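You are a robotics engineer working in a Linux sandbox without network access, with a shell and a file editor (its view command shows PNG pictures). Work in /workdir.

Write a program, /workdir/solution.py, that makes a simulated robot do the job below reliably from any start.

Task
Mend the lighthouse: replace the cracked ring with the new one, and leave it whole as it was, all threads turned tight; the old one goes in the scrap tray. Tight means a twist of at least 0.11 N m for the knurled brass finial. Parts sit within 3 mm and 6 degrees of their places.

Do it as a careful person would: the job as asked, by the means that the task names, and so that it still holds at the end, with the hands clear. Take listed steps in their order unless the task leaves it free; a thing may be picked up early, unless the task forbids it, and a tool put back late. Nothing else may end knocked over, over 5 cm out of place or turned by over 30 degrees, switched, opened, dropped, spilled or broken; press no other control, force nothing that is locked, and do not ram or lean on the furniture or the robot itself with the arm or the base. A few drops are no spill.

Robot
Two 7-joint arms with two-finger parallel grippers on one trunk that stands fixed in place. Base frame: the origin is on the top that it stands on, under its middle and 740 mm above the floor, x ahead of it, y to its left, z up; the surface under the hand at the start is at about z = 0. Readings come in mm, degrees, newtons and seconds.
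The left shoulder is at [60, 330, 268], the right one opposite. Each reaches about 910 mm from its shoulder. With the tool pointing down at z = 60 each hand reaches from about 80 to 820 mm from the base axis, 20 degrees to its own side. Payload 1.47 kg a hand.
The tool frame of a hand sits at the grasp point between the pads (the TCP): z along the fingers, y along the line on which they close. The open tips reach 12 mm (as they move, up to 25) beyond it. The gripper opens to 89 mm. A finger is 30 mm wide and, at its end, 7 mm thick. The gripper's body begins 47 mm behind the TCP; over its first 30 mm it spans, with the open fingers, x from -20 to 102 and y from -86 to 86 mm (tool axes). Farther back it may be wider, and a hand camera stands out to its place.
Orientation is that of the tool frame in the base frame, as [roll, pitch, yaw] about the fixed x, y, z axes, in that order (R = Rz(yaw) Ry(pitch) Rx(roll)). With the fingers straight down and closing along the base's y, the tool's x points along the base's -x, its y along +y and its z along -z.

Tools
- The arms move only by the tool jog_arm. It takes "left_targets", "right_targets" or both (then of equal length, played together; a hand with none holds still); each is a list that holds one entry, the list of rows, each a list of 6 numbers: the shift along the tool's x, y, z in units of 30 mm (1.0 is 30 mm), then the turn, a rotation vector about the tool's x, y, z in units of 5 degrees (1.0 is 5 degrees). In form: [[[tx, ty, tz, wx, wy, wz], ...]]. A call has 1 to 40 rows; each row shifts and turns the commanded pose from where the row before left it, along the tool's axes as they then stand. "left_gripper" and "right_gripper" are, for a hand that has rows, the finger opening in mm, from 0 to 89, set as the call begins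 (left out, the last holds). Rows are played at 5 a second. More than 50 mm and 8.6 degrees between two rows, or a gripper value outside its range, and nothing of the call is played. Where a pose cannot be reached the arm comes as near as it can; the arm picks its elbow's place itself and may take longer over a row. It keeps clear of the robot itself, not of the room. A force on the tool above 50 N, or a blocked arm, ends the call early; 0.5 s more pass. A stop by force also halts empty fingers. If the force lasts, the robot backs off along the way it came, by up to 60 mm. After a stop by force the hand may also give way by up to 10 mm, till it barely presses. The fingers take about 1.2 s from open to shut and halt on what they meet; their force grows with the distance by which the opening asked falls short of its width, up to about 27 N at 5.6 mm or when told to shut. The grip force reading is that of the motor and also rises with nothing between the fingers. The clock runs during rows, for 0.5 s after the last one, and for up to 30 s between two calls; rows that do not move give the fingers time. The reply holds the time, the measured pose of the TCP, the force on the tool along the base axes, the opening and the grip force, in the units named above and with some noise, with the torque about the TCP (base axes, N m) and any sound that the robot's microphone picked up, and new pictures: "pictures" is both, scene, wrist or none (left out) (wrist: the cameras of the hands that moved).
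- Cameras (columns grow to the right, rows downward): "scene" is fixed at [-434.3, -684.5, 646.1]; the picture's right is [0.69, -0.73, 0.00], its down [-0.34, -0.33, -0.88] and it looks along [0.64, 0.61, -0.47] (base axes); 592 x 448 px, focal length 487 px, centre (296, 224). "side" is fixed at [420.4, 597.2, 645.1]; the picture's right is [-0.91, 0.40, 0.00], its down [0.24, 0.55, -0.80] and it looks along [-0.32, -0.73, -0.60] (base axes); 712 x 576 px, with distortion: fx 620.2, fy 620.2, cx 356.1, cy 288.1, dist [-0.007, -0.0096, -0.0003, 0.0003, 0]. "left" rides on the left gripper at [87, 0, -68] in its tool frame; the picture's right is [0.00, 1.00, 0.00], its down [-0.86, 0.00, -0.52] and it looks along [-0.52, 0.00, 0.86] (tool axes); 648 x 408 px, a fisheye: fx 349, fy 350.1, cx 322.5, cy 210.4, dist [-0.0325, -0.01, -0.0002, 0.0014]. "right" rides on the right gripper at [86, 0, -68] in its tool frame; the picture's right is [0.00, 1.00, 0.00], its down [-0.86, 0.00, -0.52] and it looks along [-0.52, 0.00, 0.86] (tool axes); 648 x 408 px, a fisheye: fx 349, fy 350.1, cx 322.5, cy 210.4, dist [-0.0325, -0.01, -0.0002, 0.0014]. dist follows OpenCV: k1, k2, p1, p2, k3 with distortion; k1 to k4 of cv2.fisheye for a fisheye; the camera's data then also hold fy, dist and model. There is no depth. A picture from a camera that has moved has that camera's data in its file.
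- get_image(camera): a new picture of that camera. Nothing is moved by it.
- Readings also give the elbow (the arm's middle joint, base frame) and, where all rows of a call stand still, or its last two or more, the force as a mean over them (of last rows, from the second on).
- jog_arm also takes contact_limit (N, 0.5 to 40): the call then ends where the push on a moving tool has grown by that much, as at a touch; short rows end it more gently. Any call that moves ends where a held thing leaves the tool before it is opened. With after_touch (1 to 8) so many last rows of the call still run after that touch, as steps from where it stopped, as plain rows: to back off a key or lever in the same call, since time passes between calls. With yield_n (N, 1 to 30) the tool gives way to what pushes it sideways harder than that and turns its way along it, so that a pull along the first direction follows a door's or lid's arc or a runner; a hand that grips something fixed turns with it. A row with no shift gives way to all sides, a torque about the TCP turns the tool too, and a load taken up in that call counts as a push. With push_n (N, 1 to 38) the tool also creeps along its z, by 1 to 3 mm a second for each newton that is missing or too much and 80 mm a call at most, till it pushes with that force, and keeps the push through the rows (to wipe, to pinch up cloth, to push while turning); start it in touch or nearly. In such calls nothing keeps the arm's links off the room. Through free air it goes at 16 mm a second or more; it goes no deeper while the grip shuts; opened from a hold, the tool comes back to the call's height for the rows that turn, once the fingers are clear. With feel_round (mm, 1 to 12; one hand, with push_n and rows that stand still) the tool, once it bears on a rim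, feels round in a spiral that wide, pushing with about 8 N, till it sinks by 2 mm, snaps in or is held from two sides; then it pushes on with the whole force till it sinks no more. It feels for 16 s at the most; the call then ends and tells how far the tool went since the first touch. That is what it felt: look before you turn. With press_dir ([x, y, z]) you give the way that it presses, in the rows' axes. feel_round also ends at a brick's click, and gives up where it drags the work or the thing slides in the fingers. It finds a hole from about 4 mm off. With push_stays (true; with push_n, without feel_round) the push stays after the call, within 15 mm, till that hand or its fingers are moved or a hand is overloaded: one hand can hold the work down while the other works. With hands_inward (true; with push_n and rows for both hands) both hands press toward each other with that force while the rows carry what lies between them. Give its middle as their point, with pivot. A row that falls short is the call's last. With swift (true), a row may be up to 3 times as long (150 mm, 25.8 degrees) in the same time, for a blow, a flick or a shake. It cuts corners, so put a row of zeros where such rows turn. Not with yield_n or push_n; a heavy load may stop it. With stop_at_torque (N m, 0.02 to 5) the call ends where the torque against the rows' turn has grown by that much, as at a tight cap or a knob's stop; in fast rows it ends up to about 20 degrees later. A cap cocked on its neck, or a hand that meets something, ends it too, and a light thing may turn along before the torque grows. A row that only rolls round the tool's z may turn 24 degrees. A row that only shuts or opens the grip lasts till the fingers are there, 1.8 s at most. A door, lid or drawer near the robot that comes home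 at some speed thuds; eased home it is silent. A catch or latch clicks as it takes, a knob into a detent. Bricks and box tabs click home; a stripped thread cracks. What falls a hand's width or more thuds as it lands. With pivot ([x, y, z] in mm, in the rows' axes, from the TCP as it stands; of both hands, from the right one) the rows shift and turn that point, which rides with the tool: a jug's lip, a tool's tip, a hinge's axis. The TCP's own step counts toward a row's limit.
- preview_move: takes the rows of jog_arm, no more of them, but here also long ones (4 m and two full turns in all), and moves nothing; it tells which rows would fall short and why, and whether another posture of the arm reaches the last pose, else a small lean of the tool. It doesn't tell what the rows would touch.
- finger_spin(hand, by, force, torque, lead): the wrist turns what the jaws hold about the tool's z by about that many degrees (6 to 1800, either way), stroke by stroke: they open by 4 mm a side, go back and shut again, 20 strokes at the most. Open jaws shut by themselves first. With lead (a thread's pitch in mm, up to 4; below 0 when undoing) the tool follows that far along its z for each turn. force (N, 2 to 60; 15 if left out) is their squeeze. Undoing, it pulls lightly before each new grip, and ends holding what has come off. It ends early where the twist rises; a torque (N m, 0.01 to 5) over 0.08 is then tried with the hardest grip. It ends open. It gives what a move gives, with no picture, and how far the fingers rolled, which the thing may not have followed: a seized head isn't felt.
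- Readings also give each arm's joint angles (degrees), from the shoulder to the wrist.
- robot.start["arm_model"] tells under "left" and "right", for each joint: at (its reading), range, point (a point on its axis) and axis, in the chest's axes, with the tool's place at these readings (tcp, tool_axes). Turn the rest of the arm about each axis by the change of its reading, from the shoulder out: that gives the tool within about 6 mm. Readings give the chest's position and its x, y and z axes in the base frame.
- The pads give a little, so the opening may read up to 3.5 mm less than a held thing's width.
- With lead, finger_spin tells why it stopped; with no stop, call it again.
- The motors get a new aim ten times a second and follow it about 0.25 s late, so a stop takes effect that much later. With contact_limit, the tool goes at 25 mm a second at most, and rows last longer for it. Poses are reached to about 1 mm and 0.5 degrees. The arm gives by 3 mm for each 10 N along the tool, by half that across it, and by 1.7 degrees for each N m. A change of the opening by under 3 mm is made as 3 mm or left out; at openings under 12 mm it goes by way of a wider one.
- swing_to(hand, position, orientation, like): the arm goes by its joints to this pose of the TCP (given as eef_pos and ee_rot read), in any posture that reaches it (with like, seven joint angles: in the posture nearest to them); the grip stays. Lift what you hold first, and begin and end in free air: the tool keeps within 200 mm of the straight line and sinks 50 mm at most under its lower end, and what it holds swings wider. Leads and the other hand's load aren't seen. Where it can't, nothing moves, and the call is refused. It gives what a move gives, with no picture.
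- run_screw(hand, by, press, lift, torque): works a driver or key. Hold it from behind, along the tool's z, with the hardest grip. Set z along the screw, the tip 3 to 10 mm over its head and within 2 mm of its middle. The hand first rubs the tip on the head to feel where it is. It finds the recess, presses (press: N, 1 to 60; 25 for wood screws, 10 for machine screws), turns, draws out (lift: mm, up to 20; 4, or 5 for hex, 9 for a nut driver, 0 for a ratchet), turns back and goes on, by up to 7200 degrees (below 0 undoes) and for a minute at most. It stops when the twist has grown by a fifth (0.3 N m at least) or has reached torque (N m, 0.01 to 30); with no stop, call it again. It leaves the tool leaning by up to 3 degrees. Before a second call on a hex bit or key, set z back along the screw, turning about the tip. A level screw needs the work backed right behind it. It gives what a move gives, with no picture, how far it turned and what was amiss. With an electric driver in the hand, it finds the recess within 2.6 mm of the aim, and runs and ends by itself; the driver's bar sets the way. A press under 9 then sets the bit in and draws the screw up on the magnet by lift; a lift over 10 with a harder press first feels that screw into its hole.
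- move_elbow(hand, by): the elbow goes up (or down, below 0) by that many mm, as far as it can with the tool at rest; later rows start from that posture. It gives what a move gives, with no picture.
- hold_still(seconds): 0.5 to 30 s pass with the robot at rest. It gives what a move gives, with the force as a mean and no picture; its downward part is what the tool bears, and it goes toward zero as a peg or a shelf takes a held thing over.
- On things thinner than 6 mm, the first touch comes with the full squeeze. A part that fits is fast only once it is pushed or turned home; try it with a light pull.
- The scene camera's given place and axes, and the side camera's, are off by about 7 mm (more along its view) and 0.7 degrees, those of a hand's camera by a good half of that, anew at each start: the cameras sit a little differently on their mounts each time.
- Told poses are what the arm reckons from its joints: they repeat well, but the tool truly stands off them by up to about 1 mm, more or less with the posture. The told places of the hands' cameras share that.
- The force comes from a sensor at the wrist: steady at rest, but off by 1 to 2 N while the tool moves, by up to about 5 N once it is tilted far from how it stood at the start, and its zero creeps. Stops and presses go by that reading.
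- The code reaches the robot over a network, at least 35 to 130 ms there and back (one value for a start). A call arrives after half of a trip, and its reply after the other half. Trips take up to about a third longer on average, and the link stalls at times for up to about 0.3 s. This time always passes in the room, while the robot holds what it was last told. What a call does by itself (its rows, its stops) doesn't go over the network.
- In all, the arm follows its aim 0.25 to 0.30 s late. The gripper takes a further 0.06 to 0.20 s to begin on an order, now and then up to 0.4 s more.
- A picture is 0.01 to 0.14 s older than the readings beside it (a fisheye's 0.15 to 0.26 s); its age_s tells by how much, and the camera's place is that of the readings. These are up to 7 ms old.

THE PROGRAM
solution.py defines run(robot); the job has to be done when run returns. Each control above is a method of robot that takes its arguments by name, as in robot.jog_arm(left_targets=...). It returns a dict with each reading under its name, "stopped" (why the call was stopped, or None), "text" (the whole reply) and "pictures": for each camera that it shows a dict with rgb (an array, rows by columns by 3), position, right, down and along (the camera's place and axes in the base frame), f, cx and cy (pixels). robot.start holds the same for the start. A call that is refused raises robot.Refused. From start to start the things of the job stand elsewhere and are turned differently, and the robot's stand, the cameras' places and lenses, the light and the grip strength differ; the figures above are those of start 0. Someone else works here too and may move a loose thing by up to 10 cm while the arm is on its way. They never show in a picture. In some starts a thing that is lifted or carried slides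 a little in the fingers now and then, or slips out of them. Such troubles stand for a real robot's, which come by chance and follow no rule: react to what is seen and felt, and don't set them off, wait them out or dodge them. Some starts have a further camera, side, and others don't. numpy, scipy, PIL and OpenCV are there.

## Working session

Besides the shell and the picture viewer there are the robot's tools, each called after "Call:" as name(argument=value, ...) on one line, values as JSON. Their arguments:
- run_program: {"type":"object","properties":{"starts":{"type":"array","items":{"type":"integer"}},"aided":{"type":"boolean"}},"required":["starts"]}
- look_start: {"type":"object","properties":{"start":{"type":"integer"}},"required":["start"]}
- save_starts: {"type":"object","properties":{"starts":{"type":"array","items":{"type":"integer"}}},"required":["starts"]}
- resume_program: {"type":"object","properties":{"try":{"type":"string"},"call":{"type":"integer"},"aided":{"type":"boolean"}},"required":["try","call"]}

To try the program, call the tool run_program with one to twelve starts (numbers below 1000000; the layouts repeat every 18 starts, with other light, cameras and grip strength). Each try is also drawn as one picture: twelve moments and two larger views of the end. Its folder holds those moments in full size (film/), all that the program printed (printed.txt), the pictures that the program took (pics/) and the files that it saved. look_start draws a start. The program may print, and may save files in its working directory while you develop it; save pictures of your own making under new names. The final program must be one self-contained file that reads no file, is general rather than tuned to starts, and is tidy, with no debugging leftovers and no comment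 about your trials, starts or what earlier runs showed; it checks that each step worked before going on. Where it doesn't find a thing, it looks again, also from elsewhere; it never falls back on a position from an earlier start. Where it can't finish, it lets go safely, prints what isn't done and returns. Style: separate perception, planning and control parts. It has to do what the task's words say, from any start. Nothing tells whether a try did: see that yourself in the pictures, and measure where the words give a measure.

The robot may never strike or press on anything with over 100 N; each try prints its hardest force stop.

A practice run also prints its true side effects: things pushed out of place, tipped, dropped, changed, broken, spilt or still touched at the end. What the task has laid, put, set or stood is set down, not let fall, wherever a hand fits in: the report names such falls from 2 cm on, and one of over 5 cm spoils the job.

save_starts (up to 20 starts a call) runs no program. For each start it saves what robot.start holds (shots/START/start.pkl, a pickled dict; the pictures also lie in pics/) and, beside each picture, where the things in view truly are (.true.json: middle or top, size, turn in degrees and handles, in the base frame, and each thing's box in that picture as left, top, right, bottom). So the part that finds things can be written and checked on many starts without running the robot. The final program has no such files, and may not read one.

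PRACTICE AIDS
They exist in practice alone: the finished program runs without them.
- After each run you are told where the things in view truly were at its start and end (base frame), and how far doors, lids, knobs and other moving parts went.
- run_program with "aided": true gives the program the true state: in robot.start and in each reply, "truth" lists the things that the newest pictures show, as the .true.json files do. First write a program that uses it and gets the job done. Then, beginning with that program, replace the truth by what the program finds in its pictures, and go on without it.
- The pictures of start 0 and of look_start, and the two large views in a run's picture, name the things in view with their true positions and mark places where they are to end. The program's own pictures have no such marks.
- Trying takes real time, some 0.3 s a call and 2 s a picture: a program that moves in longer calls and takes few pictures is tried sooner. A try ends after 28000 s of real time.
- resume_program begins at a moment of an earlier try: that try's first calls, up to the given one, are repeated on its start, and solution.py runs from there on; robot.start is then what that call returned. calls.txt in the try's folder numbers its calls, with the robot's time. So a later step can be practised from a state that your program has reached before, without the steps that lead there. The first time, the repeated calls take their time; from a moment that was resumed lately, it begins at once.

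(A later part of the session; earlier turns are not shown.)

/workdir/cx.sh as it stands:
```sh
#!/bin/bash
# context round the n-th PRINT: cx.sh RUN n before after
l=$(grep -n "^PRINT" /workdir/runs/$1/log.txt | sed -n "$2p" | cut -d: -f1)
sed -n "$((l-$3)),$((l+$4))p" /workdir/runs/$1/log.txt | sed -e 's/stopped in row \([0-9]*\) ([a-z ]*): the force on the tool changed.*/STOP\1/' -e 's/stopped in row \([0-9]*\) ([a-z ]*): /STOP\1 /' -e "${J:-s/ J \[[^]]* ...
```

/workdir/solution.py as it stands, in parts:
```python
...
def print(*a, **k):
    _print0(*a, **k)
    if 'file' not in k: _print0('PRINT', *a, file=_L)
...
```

```bash
cd /workdir && sed -n 420,520p src/f_job.py; sed -n 300,325p src/d_plan.py; cat dev/log.py
```

```text
    def stroke(self, arm, angle, **settings):
        """Grip the finial and turn it, never pulling, which would turn the lighthouse along.

        Tells whether a stop ended the turn.
        """
        stopped = arm.roll(angle, min(0.0, THREAD_PITCH * angle / 360), 0, **settings)
        if not arm.grips(FINIAL):
            arm.set_fingers(0)
        if not arm.grips(FINIAL):
            raise self.missed(self.scene.finial)
        return stopped

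    @staticmethod
    def centred(arm, goal):
        """A hand that turns off the rod's axis is pulled aside by twice its error; this makes up for it."""
        pulled = np.hypot(*arm.push[:2]) > 1.5
        return goal.shifted(at(arm.origin - goal.point, 0) / 2) if pulled else goal

    def unscrew(self, visit):
        """Undo the finial stroke by stroke till it can be lifted; returns its hold."""
        arm, goal = visit.arm, visit.goal
        lead = THREAD_PITCH * visit.sweep / 360
        for z in visit.place[2] + np.arange(0, 9.5, lead):
            self.roll_back(arm, goal.at_height(min(z, THREAD_START) + FINIAL.grip[1]))
            self.stroke(arm, visit.sweep)
            goal = self.centred(arm, goal)
            if z + lead > THREAD_START - 0.1:
                arm.set_fingers(FINIAL.squeeze)
                arm.relieve()
                hold = visit.hold.taken(at(goal.point, THREAD_START), arm.origin, arm.frame)
                if arm.slide(arm.origin[2] + 7, 1.0, 4.0):
                    return hold
        raise Trouble('the finial does not come off')

    def tighten(self):
        """Run the finial down its thread till it bears, then turn it tight."""
        scene, finial = self.scene, self.scene.finial
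        self.bring(finial, 'rod')
        if scene.rock.where == 'lost':
            self.find(scene.rock)
        visit = self.planner.sweep([arm for arm in self.arms if arm.camera.calibrated], -1)
        arm = visit.arm
        self.travel(visit, FINIAL.width + 12)
        self.sight(self.look(arm), finial)
        visit = make_visit(arm, scene.seat(finial) - UP, 'rod', visit.hold, visit.goal.az, visit.sweep)
        self.go_in(visit)
        goal, twist, turns = visit.goal, 0.0, 0.0
        while turns < 8 and not twist:
            self.roll_back(arm, goal)
            bears = self.stroke(arm, visit.sweep, stop_at_torque=0.06)
            turns += max(goal.az - arm.stance.az, 45) / 360
            if bears:
                twist = self.wring(arm, goal)
            else:
                goal = self.centred(arm, goal)
        arm.set_fingers(FINIAL.width + 12)
        self.come_out(arm)
        if self.sight(self.look(arm), finial)[2] > FINIAL.seat + 2.5:
            raise Trouble('the finial has not come down on the roof')
        if twist <= TIGHT:
            raise Trouble('the finial does not get tight')
        print(f'The finial bore a twist of {twist} N m.')
        self.tight = True

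    def wring(self, arm, goal):
        """Turn the finial on slowly against rising torques; returns the greatest that it bore."""
        borne = 0.0
        for torque, angle in WRINGING:
            self.roll_back(arm, goal)
            if not self.stroke(arm, -angle, step=1.5, stop_at_torque=torque):
                return borne
            borne = torque
        # The hand springs back after a stop, so the last turn has none.
        self.roll_back(arm, goal)
        self.stroke(arm, -10, step=2.5)
        return borne

    def wind_up(self):
        """Set down whatever a hand still holds and bring both hands clear."""
        for arm in self.arms:
            try:
                if arm.part and arm.way_out and gap(arm.origin, self.scene.rock.place) < 25:
                    self.let_go(arm, 'rod', arm.part.kind.spare)
                if arm.part:
                    self.attempt(self.bring, arm.part, 'table')
                self.attempt(self.rest, arm)
            except (Trouble, self.robot.Refused) as trouble:
                print(f'The {arm.side} hand could not be brought to rest: {trouble}.')


def run(robot):
    job = Job(robot)
    try:
        for step in job.steps():
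            job.attempt(*step)
    except Trouble as trouble:
        print(f'Giving up: {trouble}.')
    job.wind_up()
    missing = job.unfinished()
    print('Not done: ' + '; '.join(missing) + '.' if missing else 'The lighthouse is mended.')
        """Those of the puts that leave the part the right way round; twist is its own less the hand's azimuth."""
        if where != 'rod' or part is self.scene.finial:
            return puts
        return [put for put in puts if abs(wrap(put.goal.az + twist, part.kind.period)) <= 5]

    def parking_spots(self, part, users):
        """Spots of bare table near the lighthouse that suit these arms, with their costs."""
        scene = self.scene
        spots = np.round(scene.rock.place) + square(400, 20.0)
        room = read_plan(scene.room(), spots)
        apart = np.min([block.level_distance(spots) for block in scene.blocks([part])], 0)
        cost = np.linalg.norm(spots - scene.rock.place, axis=1) / 90 + 3 * ramp(apart, 115, 55) \
            + 3 * ramp(room, 150, 60) + 3 * ramp(spots[:, 0], 190, 90)
        for user in users:
            cost += 1.5 * self.stretch(user, spots + 330 * UP) \
                + 3 * ramp(np.linalg.norm(spots - user.shoulder, axis=1), 320, 240)
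        cost[(room < 55) | (apart < 55) | (read_plan(band_mean(scene.table.bare, 0, 45), spots) < 0.97)] = np.inf
        chosen = []
        while len(chosen) < 10 and cost.min() < np.inf:
            spot = spots[np.argmin(cost)]
            chosen.append((spot, cost.min()))
            cost[np.linalg.norm(spots - spot, axis=1) < 35] = np.inf
        return chosen

    # ---- choices



# ---------------- dev logging ----------------
import pickle, sys, time, traceback
_L = open('log.txt', 'w', buffering=1); _S = {'n': 0, 'truth': {}, 'job': None}
np.set_printoptions(suppress=True, precision=1, linewidth=200)
_TN = {'red': ('new ring', 'cracked ring'), 'dark': ('railed gallery',), 'green': ('lighthouse roof',), 'blue': ('lighthouse rock',), 'grey': ('mayak scrap',)}
def _log(*a): print(*a, file=_L)
def _who(k=2): return '<'.join(f.name for f in traceback.extract_stack()[::-1][k:k + 4] if not f.name.startswith('_') and f.name not in ('attempt', 'do', 'run'))
def _true(shape, near):
    names = _TN.get(shape.colour) or (('lighthouse lantern',) if shape.framed else ('knurled brass finial',))
    out = []
    for n in names:
        t = _S['truth'].get(n)
        if t:
            p = np.array(t.get('centre', t.get('top')), float)
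            p[2] = 0 if shape.colour in ('blue', 'grey') else p[2] - shape.height / 2
            out.append((np.linalg.norm(p - near), p, t))
    return min(out, key=lambda o: o[0])[1:] if out else (None, None)
class _Robot:
    def __init__(s, r): s._r = r; s.start = r.start; s.Refused = r.Refused; s.n = 0
    def __getattr__(s, name):
        f = getattr(s._r, name)
        def call(**k):
            r = f(**k); s.n += 1
            if name == 'get_image':
                _S['truth'] = {t['name']: t for t in r.get('truth') or []}; _S['pic'] = r['pictures'][k['camera']]
            elif name == 'preview_move':
                if 'fall short' in r['text']: _log(s.n, '  preview no:', r['text'].replace('\n', ' ')[:150])
            elif name != 'hold_still' or 'look' not in _who():
                h = 'left' if 'left_targets' in k else 'right' if 'right_targets' in k else k.get('hand', _S.get('h')); _S['h'] = h
                extra = [l for l in r['text'].split('\n') if not l.startswith(('left', 'right', 'chest', 't:', 'truth'))]
                _log(s.n, r['t'], h[0], _who(), r[h + '_eef_pos'], r[h + '_ee_rot'], 'F', r[h + '_contact_force'], 'T', r[h + '_ft_torque'][2], 'op', r[h + '_opening'], r[h + '_finger_force'], 'J', np.int32(r[h + '_joint angles']).tolist(), 'E', np.int32(np.array(r[h + '_elbow'])[:2] - SHOULDERS[h][:2]).tolist(), (r['stopped'] or '')[:70], *[e[:110] for e in extra if 'sound' in e or 'thud' in e or 'hear' in e or 'micro' in e])
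            return r
        return call
_look0 = Arm.look
def _look(self):
    v = _look0(self); c = self.camera
    pic = dict(_S['pic']); pic['rgb'] = cv2.imencode('.png', v.rgb)[1]
    pickle.dump(dict(pic=pic, pose=(v.origin, v.told_frame), opening=self.opening, truth=list(_S['truth'].values()), tag=_who(), side=self.side, cam=(c.place, c.axes, c.lean, c.tint), part=self.part and self.part.name, hold=self.part and (self.hold.offset, self.hold.tilt)), open(f"shot_{_S['n']:03d}.pkl", 'wb'))
    _log('PIC', _S['n'], _who()); _S['n'] += 1
    return v
Arm.look = _look
_fu0, _fh0, _wy0 = fit_resting, fit_held, window_yaw
def fit_resting(view, shape, near, *a, **k):
    s = _fu0(view, shape, near, *a, **k)
    if 'calibrate' not in _who() and ('search' not in _who() or s.score > 0.5):
        p, t = _true(shape, s.place)
        _log('   fit', shape.colour, s.place, f'{s.score:.2f} moved {gap(s.place, near):.1f}' + (f' lean {s.lean} to {s.yaw:.0f}' if s.lean else ''), '' if p is None else f"err {s.place - p} tilt {t.get('tilt')} yaw {t.get('yaw')}")
    return s
def fit_held(view, last):
    h, s = _fh0(view, last); shape = last.kind.shape
    o = h.pose(view.origin, view.frame)[0]; p, t = _true(shape, o)
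    _log('   held', shape.colour, h.offset, f'{h.tilt:.1f} score {s:.2f} change', h.offset - last.offset, '' if p is None else f"err {(o - p) @ view.frame} tilt {t.get('tilt')} yaw {t.get('yaw')}")
    return h, s
def window_yaw(votes):
    y = _wy0(votes); _log('   windows', y, votes.max().round(3), votes[abs(wrap(np.arange(90) - np.argmax(votes), 90)) > 15].max().round(3)); return y
_fr0 = fit_on_rod
def fit_on_rod(view, shape, foot, lowest):
    s = _fr0(view, shape, foot, lowest); p, t = _true(shape, s.place)
    _log('   onrod', shape.colour, s.place, f'{s.score:.2f}', '' if p is None else f"err {s.place - p} tilt {t.get('tilt')} yaw {t.get('yaw')}")
    return s
_ch0 = Planner.choose
def _choose(self, options, most=np.inf):
    t = time.process_time(); o = _ch0(self, options, most)
    _log('   plan', _who(), len(options), f'{time.process_time() - t:.1f}s', o and [f'{v.arm.side[0]} {v.place[:2].round()} roll {v.goal.az - v.arm.bearing(v.place):.0f} tilt {v.goal.tilt:.0f} sw {v.sweep} c {v.cost:.1f}+{self.posture_cost(v):.1f}' for v in o[0]], o and o[1])
    return o
Planner.choose = _choose
RESUME = None
_steps0 = Job.steps
class _P(pickle.Pickler):
    def persistent_id(s, o):
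        if isinstance(o, _Robot): return 'robot'
        if isinstance(o, type) and globals().get(o.__name__) is o: return o.__name__
        if isinstance(o, (Kind, Shape)): return next((n for n in ('RING', 'GALLERY', 'LANTERN', 'ROOF', 'FINIAL', 'SEA', 'TRAY') if globals()[n] is o), None) or next(n + '.shape' for n in ('RING', 'GALLERY', 'LANTERN', 'ROOF', 'FINIAL') if globals()[n].shape is o)
        if isinstance(o, dict) and 'text' in o: return 'reply'
def _steps(self):
    first = 0
    if RESUME:
        u = pickle.Unpickler(open(f'/workdir/runs/{RESUME[0]}/state_{RESUME[1]:02d}.pkl', 'rb'))
        u.persistent_load = lambda k: self.robot if k == 'robot' else self.robot.start if k == 'reply' else eval(k)
        self.__dict__.update(u.load()); self.planner = Planner(self.scene, self.arms, self.can_do); first = RESUME[1]
    for k, step in list(enumerate(_steps0(self)))[first:]:
        _log('STEP', k, step[0].__name__, *[getattr(a, 'name', a) for a in step[1:]], 'after call', self.robot.n)
        _P(open(f'state_{k:02d}.pkl', 'wb')).dump({a: b for a, b in self.__dict__.items() if a not in ('planner', 'robot')})
        yield step
Job.steps = _steps
_run0, _print0 = run, print
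def print(*a, **k):
    _print0(*a, **k)
    if 'file' not in k: _print0('PRINT', *a, file=_L)
def run(robot):
    t = time.time(); r = _Robot(robot)
    if RESUME: r.start = dict(robot.hold_still(seconds=0.5), pictures={h: robot.get_image(camera=h)['pictures'][h] for h in SHOULDERS})
    try: _run0(r)
    finally: print('calls', r.n, 'pics', _S['n'], 'real', round(time.time() - t))
```

Call:
run_program(starts=[139,132], aided=true)

```text
start 139: the program ran to its end; ended at 789 s after 426 calls; force stops 0; side effects: none; picture: runs/031_start139/film.png
truly, at the start (base frame, mm): new ring middle [106.0, 68.0, 15.0], turned -168.0 degrees; railed gallery middle [190.0, -50.0, 92.0], turned -90.0 degrees; lighthouse lantern middle [190.0, -50.0, 103.0], turned -90.0 degrees; lighthouse roof middle [190.0, -50.0, 127.0], turned -90.0 degrees; knurled brass finial middle [190.0, -50.0, 148.0], turned -90.0 degrees; cracked ring middle [190.0, -50.0, 67.0], turned -90.0 degrees; mayak scrap top [266.0, 168.0, 4.0], turned -59.0 degrees; scrap tray middle [266.0, 168.0, 13.0], turned -59.0 degrees; leaflet middle [491.0, -230.0, 133.0], turned -108.0 degrees; lighthouse rock middle [190.0, -50.0, 73.0], turned -90.0 degrees; glue bottle middle [595.0, 350.0, 60.0], turned -90.0 degrees
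truly, at the end (base frame, mm): new ring middle [191.0, -50.0, 67.0], turned -4.0 degrees; railed gallery middle [191.0, -50.0, 92.0], turned -91.0 degrees; lighthouse lantern middle [190.0, -50.0, 103.0], turned -91.0 degrees; lighthouse roof middle [191.0, -50.0, 127.0], turned -90.0 degrees; knurled brass finial middle [191.0, -50.0, 148.0], turned -113.0 degrees; cracked ring middle [267.0, 168.0, 19.0], turned 172.0 degrees; mayak scrap top [266.0, 168.0, 4.0], turned -59.0 degrees; leaflet middle [491.0, -230.0, 133.0], turned -108.0 degrees; glue bottle middle [595.0, 350.0, 60.0], turned -90.0 degrees; paint pot middle [585.0, 450.0, 26.0], turned -60.0 degrees
Trying again: the hand touched something on its way down.
Trying again: the new ring is not where it was.
The finial bore a twist of 0.15 N m.
The lighthouse is mended.
calls 426 pics 57 real 789

start 132: the program ran to its end; ended at 1033 s after 555 calls; force stops 0; side effects: none; picture: runs/031_start132/film.png
truly, at the start (base frame, mm): new ring middle [270.0, 378.0, 15.0], turned 126.0 degrees; railed gallery middle [240.0, 250.0, 92.0], turned -90.0 degrees; lighthouse lantern middle [240.0, 250.0, 103.0], turned -90.0 degrees; lighthouse roof middle [240.0, 250.0, 127.0], turned -90.0 degrees; knurled brass finial middle [240.0, 250.0, 148.0], turned -90.0 degrees; cracked ring middle [240.0, 250.0, 67.0], turned -90.0 degrees; mayak scrap top [210.0, 540.0, 4.0], turned -85.0 degrees; leaflet middle [467.0, -3.0, 133.0], turned -78.0 degrees; lighthouse rock middle [240.0, 250.0, 73.0], turned -90.0 degrees; scrap tray middle [210.0, 540.0, 13.0], turned -85.0 degrees
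truly, at the end (base frame, mm): new ring middle [241.0, 250.0, 67.0], turned -179.0 degrees; railed gallery middle [241.0, 250.0, 92.0], turned -90.0 degrees; lighthouse lantern middle [240.0, 250.0, 103.0], turned -93.0 degrees; lighthouse roof middle [200.0, 30.0, 10.0], turned -165.0 degrees; knurled brass finial middle [421.0, 370.0, 11.0], turned -150.0 degrees; cracked ring middle [211.0, 539.0, 19.0], turned 20.0 degrees; mayak scrap top [210.0, 540.0, 4.0], turned -85.0 degrees; scrap tray middle [210.0, 540.0, 13.0], turned -85.0 degrees
Trying again: the fingers missed the roof.
Trying again: the fingers missed the roof.
Trying again: the fingers missed the roof.
Trying again: the fingers missed the roof.
Trying again: the fingers missed the roof.
Trying again: the fingers missed the roof.
Trying again: the fingers missed the roof.
Trying again: the fingers missed the roof.
Giving up: a step failed too often.
Not done: the roof is not on the lighthouse; the finial is not on the lighthouse; the finial has not been tightened.
calls 555 pics 95 real 843
```

```bash
cd /workdir && grep -n "STEP\|PRINT" runs/031_start132/log.txt | head -40; ./cx.sh 031_start132 1 30 25
```

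```text
1:STEP 0 survey after call 0
27:STEP 1 bring finial table after call 25
91:STEP 2 bring roof table after call 92
115:STEP 3 bring lantern table after call 114
138:STEP 4 bring gallery table after call 135
160:STEP 5 bring cracked ring tray after call 155
195:STEP 6 bring new ring rod after call 188
257:STEP 7 bring gallery rod after call 249
290:STEP 8 bring lantern rod after call 280
321:STEP 9 bring roof rod after call 309
332:PRINT Trying again: the fingers missed the roof.
374:PRINT Trying again: the fingers missed the roof.
416:PRINT Trying again: the fingers missed the roof.
459:PRINT Trying again: the fingers missed the roof.
503:PRINT Trying again: the fingers missed the roof.
547:PRINT Trying again: the fingers missed the roof.
591:PRINT Trying again: the fingers missed the roof.
632:PRINT Trying again: the fingers missed the roof.
633:PRINT Giving up: a step failed too often.
639:PRINT Not done: the roof is not on the lighthouse; the finial is not on the lighthouse; the finial has not been tightened.
640:PRINT calls 555 pics 95 real 843
   plan best<put<deliver 1 0.1s ['l [240. 250.] roll 30 tilt 0 sw 0.0 c 2.0+12.8'] 0
294 584.9 l go<travel [240.9,250.0,208.7] [0.0,6.3] F [-0.3,0.2,-0.2] op 34.3 21.7 E [-211,88] 
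PIC 42 look<aim<thread_on<deliver
   held yellow [ 0.5  0.  39. ] 0.2 score 0.84 change [ 0.5  0.  -0.3] err [ 0.4  0.3 -0.6] tilt 0 yaw -93.0
   fit blue [240.3 249.8   0. ] 0.76 moved 0.4 err [ 0.3 -0.2  0. ] tilt 0 yaw -90.0
297 587.5 l go<trim [240.2,250.1,190.3] [0.2,6.3] F [-0.7,0.1,-0.3] op 34.3 21.8 E [-211,87] 
298 591.6 l feel<slide [240.3,250.0,172.3] [0.2,6.3] F [-0.6,0.1,-0.4] op 34.3 22.2 E [-209,86] 
299 594.2 l feel<slide [240.1,249.8,134.6] [0.0,6.3] F [-0.5,0.1,-0.4] op 34.3 21.9 E [-202,85] 
300 596.4 l feel<slide [240.9,249.6,128.4] [0.2,6.3] F [-0.8,0.3,0.4] op 34.3 21.7 E [-197,82] STOP8
301 597.5 l wait<relieve<slide<thread_on [240.9,249.6,128.4] [0.2,6.3] F [-0.7,0.3,0.2] op 34.3 22.1 E [-197,82] 
302 598.9 l feel<slide [240.6,249.7,128.3] [0.1,6.2] F [-0.4,0.0,0.1] op 34.3 21.9 E [-199,83] STOP4
303 600.0 l wait<relieve<slide<thread_on [240.5,249.7,128.3] [0.0,6.2] F [-0.6,0.0,-0.1] op 34.3 22.2 E [-198,83] 
304 601.3 l feel<slide [240.9,249.6,128.3] [0.1,6.2] F [-0.8,0.3,0.3] op 34.3 21.8 E [-198,82] STOP3
305 602.4 l wait<relieve<slide<thread_on [240.9,249.6,128.3] [0.1,6.2] F [-1.2,0.4,0.2] op 34.3 21.8 E [-198,82] 
306 603.9 l set_fingers<let_go<thread_on [240.4,250.3,128.4] [0.1,6.2] F [-0.9,0.1,0.0] op 50.8 0.0 E [-199,82] 
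307 605.5 l go<come_out [239.7,249.3,209.5] [0.0,6.3] F [-0.6,0.2,-0.4] op 50.8 0.0 E [-213,87] 
PIC 43 look<thread_on<deliver
   fit blue [240.4 249.9   0. ] 0.76 moved 0.2 err [ 0.4 -0.1  0. ] tilt 0 yaw -90.0
   onrod yellow [240.4 250.1  88.9] 0.25 err [ 0.4  0.1 -0.1] tilt 0 yaw -93.0
STEP 9 bring roof rod after call 309
   plan pick 570 3.3s ['l [200.  30.] roll 0 tilt 0 sw 0.0 c 0.1+0.0','l [240. 250.] roll 30 tilt 0 sw 0.0 c 2.0+6.6'] 0
312 615.9 l go<travel [199.1,30.2,129.6] [-0.1,-65.1] F [-0.9,0.0,-0.4] op 63.6 0.1 E [-45,27] 
PIC 44 look<take
   fit green [200.2  30.    0. ] 0.95 moved 0.2 err [0.2 0.  0. ] tilt 0 yaw -165.0
315 622.6 l feel<go_in [198.6,30.1,23.9] [-0.1,-65.1] F [-0.6,-0.2,0.1] op 63.6 0.2 E [25,-50] 
PIC 45 look<take
   fit green [199.9  30.3   0. ] 0.83 moved 0.4 err [-0.1  0.3  0. ] tilt 0 yaw -165.0
318 625.2 l go<trim [201.0,30.0,25.0] [-0.1,-64.6] F [-0.9,0.1,-0.2] op 63.6 0.0 E [23,-50] 
319 626.4 l go<trim [199.6,30.4,23.9] [-0.1,-65.1] F [-0.8,0.2,0.0] op 63.6 0.1 E [25,-50] 
320 632.3 l set_fingers<take [199.6,30.4,23.9] [-0.1,-65.1] F [-0.9,0.2,0.4] op 47.3 4.9 E [25,-50] 
PRINT Trying again: the fingers missed the roof.
321 633.5 l set_fingers<back_off [199.6,30.4,23.8] [-0.1,-65.1] F [-0.8,0.2,-0.1] op 58.7 0.0 E [25,-50] 
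322 635.2 l go<come_out [199.9,30.1,130.3] [-0.1,-65.1] F [-0.4,-0.1,-0.1] op 58.7 0.1 E [-43,27] 
   plan best<lookout<find<recover 120 0.1s ['l [270.  30.] roll 0 tilt 0 sw 0.0 c 0.0+0.0'] 0
324 637.9 l go<travel [271.6,30.1,344.8] [0.4,-54.9] F [-0.7,0.3,0.2] op 88.9 0.0 E [-50,32] 
PIC 46 look<find<recover
   fit green [200.1  29.7   0. ] 0.96 moved 4.4 err [ 0.1 -0.3  0. ] tilt 0 yaw -165.0
   fit green [196.3  34.5   0. ] 0.57 moved 6.5 lean 90 to 138 err [-3.7  4.5  0. ] tilt 0 yaw -165.0
   fit green [203.1  30.1   0. ] 0.93 moved 7.5 lean 148 to 98 err [3.1 0.1 0. ] tilt 0 yaw -165.0
   fit green [203.1  27.8   0. ] 0.93 moved 7.2 lean 180 to -0 err [ 3.1 -2.2  0. ] tilt 0 yaw -165.0
   fit green [386.9 152.2   0. ] 0.77 moved 13.7 lean 90 to 10 err [186.9 122.2   0. ] tilt 0 yaw -165.0
   plan best<lookout<find<recover 87 0.1s ['l [200.  30.] roll -40 tilt 0 sw 0.0 c 0.2+0.0'] 0
328 642.6 l go<travel [199.9,29.1,344.6] [0.0,-105.1] F [-0.8,0.3,0.0] op 88.9 0.1 E [-63,72] 
PIC 47 look<find<recover
   fit green [200.5  30.2   0. ] 0.97 moved 5.0 err [0.5 0.2 0. ] tilt 0 yaw -165.0
   fit green [201.2  13.6   0. ] 0.53 moved 15.4 lean 90 to 283 err [  1.2 -16.4   0. ] tilt 0 yaw -165.0
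   fit green [197.9  29.6   0. ] 0.96 moved 2.4 lean 148 to 141 err [-2.1 -0.4  0. ] tilt 0 yaw -165.0
   fit green [199.8  28.    0. ] 0.95 moved 3.8 lean 180 to 0 err [-0.2 -2.   0. ] tilt 0 yaw -165.0
   fit green [404.6 156.2   0. ] 0.68 moved 19.8 lean 90 to 10 err [204.6 126.2   0. ] tilt 0 yaw -165.0
   fit green [403.3 160.8   0. ] 0.83 moved 15.2 lean 148 to 175 err [203.3 130.8   0. ] tilt 0 yaw -165.0
   plan best<lookout<inspect<recover 60 0.1s ['l [201.  30.] roll -40 tilt 0 sw 0.0 c 0.6+0.0'] 0
   plan best<lookout<close_views<inspect 30 0.1s ['l [201.  30.] roll -40 tilt 0 sw 0.0 c 0.6+0.0'] 0
333 647.4 l go<travel [190.9,-3.2,120.2] [0.2,-105.0] F [-0.8,0.0,-0.1] op 88.9 0.1 E [-17,0] 
PIC 48 look<close_views<inspect<recover
   plan best<lookout<close_views<inspect 24 0.1s ['l [201.  30.] roll 40 tilt 0 sw 0.0 c 0.6+0.0'] 0
337 652.2 l go<travel [232.3,15.9,119.7] [0.0,-24.9] F [-0.9,0.1,-0.3] op 88.9 0.1 E [-23,-4] 
```

```bash
cd /workdir && grep -n "set_fingers<take" runs/031_start132/log.txt | cut -c1-170; grep -h "set_fingers<take" runs/0{29,30}_*/log.txt | awk '{for(i=1;i<=NF;i++) if($i=="op") print $(i+1),$(i+2)}' | awk '$1>44 && $1<49' | sort -k2 -n | head -70 | tr '\n' ';'; ls runs/031_start132 | head; grep -n "^3[12][0-9]" runs/031_start132/calls.txt | cut -c1-250
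```

```text
101:101 219.4 l set_fingers<take<fetch [241.0, 249.7, 142.4] [-180.0, -0.1, 6.5] F [-0.8, -0.1, 0.2] T 0.0 op 47.5 21.0 J [22, -58, 1, 173, 1, 64, 29] E [-205, 81] 
123:121 259.8 l set_fingers<take<fetch [240.0, 250.4, 128.4] [-180.0, -0.2, 6.2] F [-1.1, -0.4, 0.2] T 0.0 op 34.8 21.8 J [21, -57, 3, 175, 3, 61, 27] E [-204, 76] 
146:142 298.2 l set_fingers<take<fetch [239.9, 249.7, 106.3] [179.9, -0.1, 6.1] F [-1.2, -0.4, -0.2] T -0.01 op 57.6 21.5 J [21, -53, 3, 178, 3, 55, 27] E [-193, 72] 
179:174 369.3 l set_fingers<take<fetch [248.3, 252.7, 81.4] [-179.9, -29.9, -163.5] F [-0.7, -0.5, -0.4] T 0.01 op 51.9 21.7 J [49, -18, -42, 158, 1, 62, -152] E [-10, 65
206:201 418.8 l set_fingers<take<fetch [276.4, 382.4, 40.7] [-179.7, 20.1, 35.0] F [-0.6, -0.2, 0.0] T -0.01 op 49.3 21.3 J [-26, -9, 8, 161, 9, 47, 9] E [7, -6] 
236:231 468.4 l set_fingers<take<fetch [253.9, -86.1, 29.5] [180.0, -30.0, -34.4] F [-0.5, -0.3, -0.3] T 0.02 op 51.9 21.8 J [-54, -28, 122, 149, -23, -9, 66] E [-58, -15
266:259 523.3 l set_fingers<take<fetch [520.6, 450.4, 25.3] [-179.8, -0.2, -5.4] F [-0.4, 0.2, 0.3] T -0.01 op 58.1 21.3 J [-6, 21, -8, 127, 5, 31, -23] E [152, 24] 
300:291 579.3 l set_fingers<take<fetch [380.7, 489.8, 39.4] [179.8, -0.1, 26.3] F [-0.7, 0.3, -0.1] T 0.0 op 34.8 21.9 J [3, 2, -29, 152, 2, 26, -2] E [57, 22] 
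331:320 632.3 l set_fingers<take<fetch [199.6, 30.4, 23.9] [-179.9, -0.1, -65.1] F [-0.9, 0.2, 0.4] T 0.0 op 47.3 4.9 J [45, 0, 19, 157, -1, 21, 0] E [25, -50] 
373:352 682.5 l set_fingers<take<fetch [199.5, 29.9, 24.6] [-180.0, 0.2, -34.7] F [-0.7, 0.3, 0.1] T 0.0 op 47.5 5.0 J [42, 0, 22, 157, 0, 22, 30] E [25, -50] 
415:384 732.4 l set_fingers<take<fetch [200.0, 30.4, 24.6] [-180.0, 0.1, -95.0] F [-0.9, -0.2, 0.2] T 0.0 op 48.0 5.9 J [52, 0, 12, 157, 0, 22, -29] E [23, -50] 
458:417 780.4 l set_fingers<take<fetch [199.8, 29.8, 24.4] [-179.6, 0.2, -125.1] F [-0.8, -0.3, 0.1] T 0.0 op 47.5 5.4 J [58, 0, 6, 157, -1, 21, -58] E [24, -49] 
502:450 840.0 l set_fingers<take<fetch [199.9, 30.3, 24.8] [179.9, -0.2, -5.2] F [-0.6, -0.5, 0.5] T 0.01 op 48.0 5.3 J [33, 0, 31, 157, -1, 21, 60] E [25, -49] 
546:483 898.9 l set_fingers<take<fetch [200.9, 30.6, 24.7] [-179.8, -0.3, 25.0] F [-0.9, -0.1, 0.1] T 0.01 op 47.3 6.9 J [29, 0, 35, 157, -1, 22, 91] E [26, -49] 
590:516 958.3 l set_fingers<take<fetch [200.1, 30.2, 25.1] [179.9, 0.0, -174.6] F [-0.8, -0.1, 0.1] T 0.0 op 47.3 4.6 J [70, 0, -5, 157, 0, 22, -109] E [22, -50] 
631:549 1018.9 l set_fingers<take<fetch [200.0, 30.5, 25.1] [179.7, -0.2, 154.9] F [-0.6, 0.0, 0.5] T -0.01 op 47.5 5.6 J [73, 0, -8, 157, 0, 22, -140] E [22, -51] 
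47.9 16.1;47.6 17.1;48.0 17.1;48.0 17.1;47.7 17.2;47.6 17.3;47.6 17.4;47.6 17.4;47.7 17.4;47.7 17.4;47.9 17.4;47.9 17.5;48.0 17.5;48.0 17.5;47.6 17.6;47.6 17.6;47.7 17.6;47.9 17.6;48.0 17.6;47.6 17.7;47.6 17.7;47.7 17.7;47.9 17.7;48.0 17.7;48.0 17.7;48.0 17.7;47.2 17.8;47.7 17.8;48.0 17.8;48.0 17.8;47.3 17.9;47.9 17.9;47.9 17.9;48.0 17.9;48.0 17.9;48.1 17.9;47.1 18.0;47.9 18.0;48.1 18.0;48.1 18.0;47.5 18.1;47.6 18.1;47.7 18.2;47.9 18.2;48.1 18.4;47.5 20.8;48.8 25.4;48.8 26.4;48.8 27.0;calls.txt
film
film.png
log.txt
pics
printed.txt
shot_000.pkl
shot_001.pkl
shot_002.pkl
shot_003.pkl
310:310 610.6 s preview_move
311:311 610.7 s preview_move
312:312 615.9 s jog_arm
313:313 617.0 s hold_still
314:314 617.1 s get_image
315:315 622.6 s jog_arm
316:316 623.8 s hold_still
317:317 623.9 s get_image
318:318 625.2 s jog_arm
319:319 626.4 s jog_arm
320:320 632.3 s jog_arm
321:321 633.5 s jog_arm
322:322 635.2 s jog_arm
323:323 635.5 s preview_move
324:324 637.9 s jog_arm
325:325 639.0 s hold_still
326:326 639.1 s get_image
327:327 640.1 s preview_move
328:328 642.6 s jog_arm
329:329 643.7 s hold_still
```

```bash
cd /workdir && grep -B1 "set_fingers<take" runs/031_start132/log.txt | cut -c1-60 | grep -v "^--" | head -24; grep -B1 "set_fingers<take" runs/031_start139/log.txt | cut -c1-150 | grep -v "^--" | head -30; cat runs/031_start132/printed.txt | head -30
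```

```text
100 217.4 l go<trim [240.6, 250.8, 142.3] [-180.0, -0.1, 6.5
101 219.4 l set_fingers<take<fetch [241.0, 249.7, 142.4] [-1
120 258.1 l go<trim [240.0, 250.4, 128.4] [-180.0, -0.2, 6.2
121 259.8 l set_fingers<take<fetch [240.0, 250.4, 128.4] [-1
141 296.5 l go<trim [240.5, 250.3, 106.2] [179.8, -0.1, 6.1]
142 298.2 l set_fingers<take<fetch [239.9, 249.7, 106.3] [17
173 367.6 l go<trim [248.9, 252.2, 81.4] [-179.8, -29.9, -16
174 369.3 l set_fingers<take<fetch [248.3, 252.7, 81.4] [-17
200 416.6 l go<trim [276.8, 382.5, 40.7] [-179.7, 20.0, 35.0
201 418.8 l set_fingers<take<fetch [276.4, 382.4, 40.7] [-17
230 466.2 l go<trim [253.8, -86.2, 29.5] [180.0, -30.0, -34.
231 468.4 l set_fingers<take<fetch [253.9, -86.1, 29.5] [180
258 521.4 l go<trim [520.5, 450.2, 25.0] [179.8, -0.5, -5.4]
259 523.3 l set_fingers<take<fetch [520.6, 450.4, 25.3] [-17
290 577.8 l go<trim [380.6, 489.8, 39.3] [179.7, -0.1, 26.3]
291 579.3 l set_fingers<take<fetch [380.7, 489.8, 39.4] [179
319 626.4 l go<trim [199.6, 30.4, 23.9] [-179.9, -0.1, -65.1
320 632.3 l set_fingers<take<fetch [199.6, 30.4, 23.9] [-179
   fit green [199.7  29.9   0. ] 0.84 moved 0.2 err [-0.3 -0
352 682.5 l set_fingers<take<fetch [199.5, 29.9, 24.6] [-180
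   fit green [199.7  30.    0. ] 0.77 moved 0.4 err [-0.3 -0
384 732.4 l set_fingers<take<fetch [200.0, 30.4, 24.6] [-180
416 779.0 l go<trim [199.8, 29.8, 24.5] [-179.6, 0.2, -125.0
417 780.4 l set_fingers<take<fetch [199.8, 29.8, 24.4] [-179
91 185.0 r go<trim [189.0, -50.3, 141.2] [-179.9, 0.0, 65.4] F [0.0, -0.6, 0.1] T 0.0 op 63.2 0.1 J [62, -25, 2, 156, 1, 48, -1] E [-37, -66] 
92 187.2 r set_fingers<take<fetch [189.0, -50.3, 141.2] [-179.9, 0.0, 65.4] F [0.2, -0.6, 0.2] T 0.0 op 47.9 16.6 J [62, -25, 2, 156, 1, 48, -1] E [-3
111 218.4 r go<trim [189.5, -50.8, 128.1] [179.6, -0.1, 65.2] F [0.3, -0.5, 0.2] T 0.0 op 50.7 0.0 J [58, -23, 6, 157, 3, 45, -2] E [-42, -56] 
112 220.1 r set_fingers<take<fetch [189.5, -50.6, 128.2] [179.8, -0.4, 65.2] F [0.4, -0.6, 0.5] T 0.0 op 34.7 26.6 J [58, -23, 6, 157, 3, 45, -2] E [-
131 254.6 r go<trim [189.2, -50.1, 106.6] [179.8, -0.2, 65.1] F [0.2, -0.6, -0.2] T 0.0 op 73.4 0.0 J [60, -20, 5, 159, 2, 40, -1] E [-30, -43] 
132 256.2 r set_fingers<take<fetch [189.2, -50.0, 106.7] [179.8, -0.2, 65.0] F [0.1, -0.6, 0.4] T 0.0 op 58.1 26.5 J [60, -20, 5, 159, 2, 40, -1] E [-
157 299.2 r go<trim [198.8, -52.3, 81.4] [-179.6, -29.9, 165.0] F [0.6, -0.5, 0.0] T -0.04 op 72.8 0.0 J [97, -6, -49, 149, 27, 52, -137] E [38, 8] 
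158 300.8 r set_fingers<take<fetch [198.8, -52.3, 81.5] [-179.5, -29.9, 165.0] F [0.5, -0.2, 0.1] T -0.03 op 51.7 26.4 J [97, -6, -49, 149, 27, 52, -1
185 353.9 r go<trim [105.5, 67.7, 36.9] [-179.9, -0.4, 74.0] F [0.2, -0.4, 0.1] T 0.0 op 72.8 0.0 J [46, 10, 35, 143, -12, 28, 18] E [42, 90] 
186 356.1 r set_fingers<take<fetch [105.5, 67.7, 37.0] [-180.0, -0.4, 74.0] F [0.3, -0.3, 0.1] T -0.01 op 50.3 27.1 J [46, 10, 35, 143, -13, 28, 19] E
244 446.4 r go<trim [407.4, 21.1, 29.4] [-179.7, -29.8, -5.4] F [0.1, -0.2, -0.1] T 0.02 op 72.8 0.1 J [18, 24, 33, 130, -79, 36, 121] E [143, 77] 
245 448.0 r set_fingers<take<fetch [407.3, 21.0, 29.5] [-179.7, -29.8, -5.4] F [0.3, -0.4, -0.2] T 0.03 op 52.0 26.6 J [18, 24, 33, 130, -79, 36, 121]
275 497.2 r go<trim [449.2, 129.4, 24.1] [179.8, 0.1, 109.7] F [0.3, -0.4, -0.2] T 0.01 op 72.8 0.1 J [81, 48, -39, 93, 36, 52, -81] E [71, 237] 
276 499.4 r set_fingers<take<fetch [449.2, 129.4, 24.2] [179.8, 0.1, 109.7] F [0.3, -0.2, 0.3] T 0.01 op 58.1 26.9 J [81, 48, -39, 93, 36, 52, -81] E 
306 545.5 r go<trim [309.9, -149.1, 39.6] [179.5, -0.1, 45.8] F [0.0, -0.6, 0.1] T 0.0 op 50.3 0.0 J [62, -7, -28, 161, -9, 24, -3] E [26, -3] 
307 547.2 r set_fingers<take<fetch [310.2, -149.7, 40.5] [179.5, -0.1, 45.8] F [0.3, -0.5, 0.0] T 0.0 op 34.3 27.6 J [62, -7, -28, 161, -9, 25, -3] E 
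334 584.7 r go<trim [329.6, -50.4, 24.7] [179.9, 0.6, 35.8] F [0.0, -0.2, 0.1] T 0.0 op 63.6 0.0 J [59, 9, -13, 145, 4, 25, 6] E [60, 79] 
335 586.2 r set_fingers<take<fetch [329.7, -50.2, 24.9] [179.7, 0.1, 35.7] F [0.3, 0.0, 0.7] T 0.0 op 47.3 17.2 J [60, 9, -13, 145, 4, 25, 7] E [59, 7
362 623.0 r go<trim [330.1, 30.1, 27.2] [-179.8, -0.1, 53.3] F [0.1, -0.2, 0.2] T 0.0 op 38.4 0.0 J [65, 17, -12, 133, 7, 29, -6] E [66, 120] 
363 625.0 r set_fingers<take<fetch [330.1, 30.1, 27.2] [-179.8, -0.1, 53.3] F [0.0, -0.4, 0.3] T 0.0 op 22.8 15.9 J [65, 17, -12, 133, 7, 29, -6] E [6
Trying again: the fingers missed the roof.
Trying again: the fingers missed the roof.
Trying again: the fingers missed the roof.
Trying again: the fingers missed the roof.
Trying again: the fingers missed the roof.
Trying again: the fingers missed the roof.
Trying again: the fingers missed the roof.
Trying again: the fingers missed the roof.
Giving up: a step failed too often.
Not done: the roof is not on the lighthouse; the finial is not on the lighthouse; the finial has not been tightened.
calls 555 pics 95 real 843
```

View /workdir/runs/031_start132/film.png

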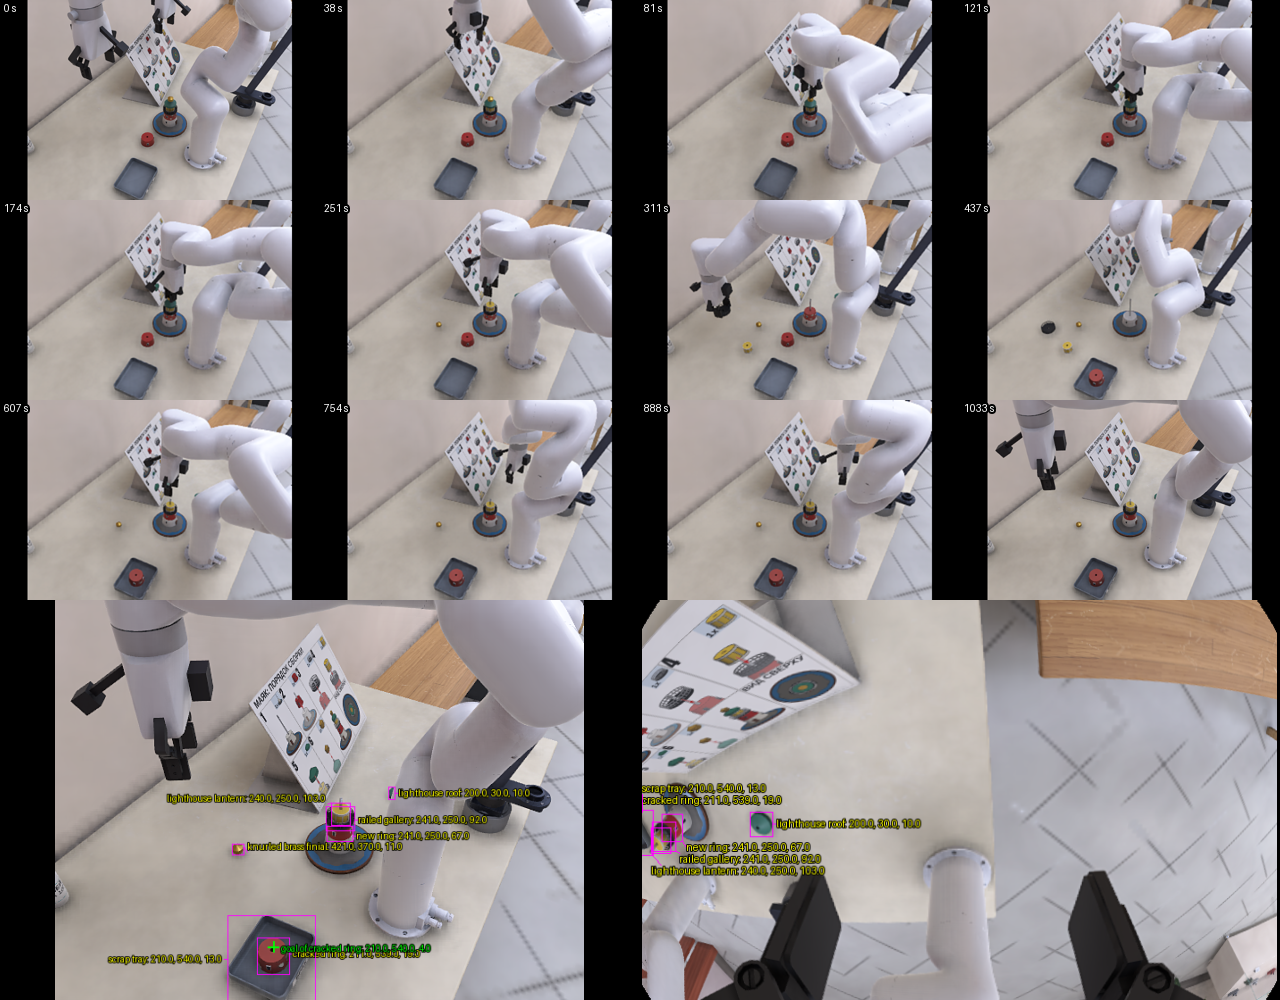

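```bash
cd /workdir && cp solution.py /tmp/sol_log.py && cat > dev/e40.py <<'E'

def run(robot):
    S=[0.0]*6
    def show(r, tag): print(tag, r['t'], r['left_eef_pos'], r['left_contact_force'], r['left_opening'], r['left_finger_force'], r['stopped'], [l[:200] for l in r['text'].split('\n') if not l.startswith(('left','right','chest','t:','truth'))])
    show(robot.start,'start')
    show(robot.jog_arm(left_targets=[[S,S]], left_gripper=44.5), 'shut')
    for k in range(3): show(robot.hold_still(seconds=0.5), 'hold')
    robot.get_image(camera='left')
    for o in (44.5, 43.5, 42.5, 41):
        show(robot.jog_arm(left_targets=[[S,S]], left_gripper=o), o)
    show(robot.jog_arm(left_targets=[[S,S]], left_gripper=63), 'open')
    show(robot.jog_arm(left_targets=[[S,S]], left_gripper=44.5), 'shut')
    show(robot.jog_arm(left_targets=[[S,S]], left_gripper=63), 'open')
    show(robot.jog_arm(left_targets=[[S,S]], left_gripper=43.5), 'shut 43.5')
    show(robot.jog_arm(left_targets=[[S,S]], left_gripper=63), 'open')
    show(robot.jog_arm(left_targets=[[S,S]], left_gripper=0), 'shut 0')
    show(robot.jog_arm(left_targets=[[S,S]], left_gripper=44.5), 'ease')
E
cat src/[a-e]_*.py dev/e40.py > solution.py; grep -n "set_fingers<take" -B3 runs/031_start132/log.txt | grep -v "fit\|PIC" | cut -c1-50 | tail -22
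```

```text
331:320 632.3 l set_fingers<take<fetch [199.6, 30.
--
370-349 675.4 l feel<go_in [199.5, 29.9, 24.6] [-1
373:352 682.5 l set_fingers<take<fetch [199.5, 29.
--
412-381 725.2 l feel<go_in [200.0, 30.5, 24.5] [-1
415:384 732.4 l set_fingers<take<fetch [200.0, 30.
--
457-416 779.0 l go<trim [199.8, 29.8, 24.5] [-179.
458:417 780.4 l set_fingers<take<fetch [199.8, 29.
--
501-449 834.2 l go<trim [199.9, 30.3, 24.9] [179.9
502:450 840.0 l set_fingers<take<fetch [199.9, 30.
--
545-482 897.2 l go<trim [199.9, 29.9, 24.7] [-179.
546:483 898.9 l set_fingers<take<fetch [200.9, 30.
--
589-515 952.4 l go<trim [200.1, 30.2, 25.1] [179.9
590:516 958.3 l set_fingers<take<fetch [200.1, 30.
--
630-548 1013.0 l go<trim [200.0, 30.5, 25.2] [179.
631:549 1018.9 l set_fingers<take<fetch [200.0, 30
```

Call:
resume_program(try="031_start132", call=319, aided=true)

```text
start 132: the program ran to its end; ended at 660 s after 16 calls; force stops 0; side effects: mayak roof is still touched; picture: runs/032_start132/film.png
truly, at the start (base frame, mm): new ring middle [270.0, 378.0, 15.0], turned 126.0 degrees; railed gallery middle [240.0, 250.0, 92.0], turned -90.0 degrees; lighthouse lantern middle [240.0, 250.0, 103.0], turned -90.0 degrees; lighthouse roof middle [240.0, 250.0, 127.0], turned -90.0 degrees; knurled brass finial middle [240.0, 250.0, 148.0], turned -90.0 degrees; cracked ring middle [240.0, 250.0, 67.0], turned -90.0 degrees; mayak scrap top [210.0, 540.0, 4.0], turned -85.0 degrees; leaflet middle [467.0, -3.0, 133.0], turned -78.0 degrees; lighthouse rock middle [240.0, 250.0, 73.0], turned -90.0 degrees; scrap tray middle [210.0, 540.0, 13.0], turned -85.0 degrees
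truly, at the end (base frame, mm): new ring middle [241.0, 250.0, 67.0], turned -179.0 degrees; railed gallery middle [241.0, 250.0, 92.0], turned -90.0 degrees; lighthouse lantern middle [240.0, 250.0, 103.0], turned -93.0 degrees; lighthouse roof middle [200.0, 30.0, 10.0], turned -165.0 degrees; knurled brass finial middle [421.0, 370.0, 11.0], turned -150.0 degrees; cracked ring middle [211.0, 539.0, 19.0], turned 20.0 degrees; mayak scrap top [210.0, 540.0, 4.0], turned -85.0 degrees; lighthouse rock middle [240.0, 250.0, 73.0], turned -90.0 degrees; leaflet middle [467.0, -3.0, 133.0], turned -78.0 degrees
start 626.4 [199.4, 30.4, 24.0] [-0.8, 0.2, 0.0] 63.6 0.0 None []
shut 632.3 [199.4, 30.4, 24.0] [-0.9, 0.2, 0.4] 47.3 4.7 None []
hold 633.4 [199.4, 30.4, 24.0] [-0.9, 0.2, 0.3] 47.3 4.8 None []
hold 634.5 [199.4, 30.4, 24.0] [-0.8, 0.0, 0.2] 47.3 5.6 None []
hold 635.6 [199.4, 30.4, 24.0] [-0.8, 0.3, 0.2] 47.3 5.4 None []
44.5 636.8 [199.4, 30.4, 24.0] [-0.7, 0.1, 0.2] 47.3 5.4 None []
43.5 642.6 [199.4, 30.4, 24.0] [-0.8, 0.2, 0.2] 47.3 4.8 None []
42.5 644.4 [199.4, 30.4, 24.1] [-0.9, 0.0, 0.6] 47.3 21.1 None []
41 645.5 [199.4, 30.4, 24.1] [-0.8, 0.3, 0.4] 47.3 20.4 None []
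open 646.9 [199.4, 30.4, 24.0] [-0.9, 0.3, 0.2] 63.6 0.1 None []
shut 652.8 [199.4, 30.4, 24.0] [-0.9, 0.2, -0.2] 47.3 4.8 None []
open 654.2 [199.4, 30.4, 24.0] [-1.0, 0.1, 0.1] 62.7 0.1 None []
shut 43.5 656.3 [199.4, 30.4, 24.0] [-0.9, 0.0, 0.4] 47.3 20.4 None []
open 657.5 [199.4, 30.4, 24.0] [-0.8, 0.0, 0.0] 63.6 0.1 None []
shut 0 659.2 [199.4, 30.3, 24.0] [-0.8, 0.1, -0.1] 47.3 21.8 None []
ease 660.2 [199.4, 30.3, 24.0] [-0.7, -0.2, 0.0] 47.3 21.4 None []
```

```bash
cd /workdir && cat dev/q.py | head -60; cat dev/ed.py; cat dev/q33.py
```

```text
import sys,time; sys.path.insert(0,'/workdir')
import glob
for f in sorted(glob.glob('/workdir/src/[a-c]_*.py')): exec(open(f).read())
from tools import shots, truth, sheet, load
np.set_printoptions(suppress=True,precision=2,linewidth=200)
def cam(d): return Camera(d['pic'],*d['pose'])
def mk(d,c=None): return View(d['pic']['rgb'],c or cam(d),*d['pose'],d['opening'])
def tru(d): return {t['name']:t for t in d['truth']}
NAMES={'new ring':RING,'cracked ring':RING,'railed gallery':GALLERY,'lighthouse lantern':LANTERN,'lighthouse roof':ROOF,'knurled brass finial':FINIAL}
def draw(v,shape,o,f,img=None,k=3):
    if img is None: img=cv2.resize(v.rgb,None,fx=k,fy=k,interpolation=cv2.INTER_CUBIC)
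    t=outline(v,shape,o,f,True)
    for p in v.project(o+t.points@f.T): cv2.circle(img,tuple(np.int32(np.round((p+.5)*k-.5))),1,(255,0,255),-1)
    return img
def crop(v,img,P,w=110,k=3):
    x,y=np.int32(v.project(P)); img=cv2.copyMakeBorder(img,w*k,w*k,w*k,w*k,0)
    return img[y*k:(y+2*w)*k,x*k:(x+2*w)*k]
def paint(v):
    out=np.zeros(v.rgb.shape,np.float32)
    for c,col in dict(red=(255,0,0),yellow=(255,255,0),green=(0,255,0),blue=(0,80,255),dark=(200,0,255),grey=(0,160,160)).items(): out+=v.mask(c)[...,None]*col
    out+=v.table()[...,None]*[150,150,130]
    out+=(1-v.clear)[...,None]*[60,30,30]
    return np.uint8(np.clip(out,0,255))
import pickle
def shot(run,n):
    d=pickle.load(open(f'/workdir/runs/{run}/shot_{n:03d}.pkl','rb'))
    d['pic']['rgb']=cv2.imdecode(d['pic']['rgb'],1)
    c=cam(d); c.place,c.axes,c.lean,c.tint=d['cam']
    return d,mk(d,c)

def sub(path, pairs):
    s=open(path).read()
    for a,b in pairs:
        assert s.count(a)==1,(path,a,s.count(a))
        s=s.replace(a,b)
    open(path,'w').write(s)
def between(path,a,b,new):
    s=open(path).read(); i=s.index(a); j=s.index(b,i) if b else len(s)
    open(path,'w').write(s[:i]+new+s[j:])
exec(open('/workdir/dev/q.py').read())
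from multiprocessing import Pool
def one(f):
    run=f.split('/')[-2]; n=int(f[-7:-4]); d=pickle.load(open(f,'rb')); T=tru(d); t=T.get('lighthouse lantern')
    if not t or t.get('tilt',0)>5: return None
    o=np.array(t['centre'],float)-14*UP
    if o[2]>60 and o[2]<95 and 'lighthouse roof' in T and gap(T['lighthouse roof']['centre'],o)<10: return None
    d,v=shot(run,n)
    if gap(v.origin,o)>90 or d['part'] not in (None,'lantern') or not any(k in d['tag'] for k in ('take','thread','set_down','aim')): return None
    uv=v.project(o+np.vstack([circle(r,28,16) for r in (8,13)]))
    if sample(v.clear,uv[None]).mean()<0.9: return None
    r,g,b=np.median(sample(np.log(v.colours(0.8)+0.04),uv[None])[0],0)
    p=fit_upright(v,LANTERN.shape,o,4)
    return run,n,d['tag'][:22],np.array([r-g,b-g,(r+g+b)/3]),round(p.score,2),(p.place-o)[:2].round(1)
if __name__=='__main__':
    fs=sorted(sum([glob.glob(f'/workdir/runs/{r}_start*/shot_*.pkl') for r in sys.argv[1:]],[]))
    with Pool(2) as p: R=[r for r in p.map(one,fs) if r]
    print(len(R),'median',np.median([r[3] for r in R],0),'scores',np.percentile([r[4] for r in R],[0,2,5,10,50]))
    for r in sorted(R,key=lambda r:-r[3][1])[:22]: print(*r)
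    print()
    for r in sorted(R,key=lambda r:r[4])[:10]: print(*r)
```

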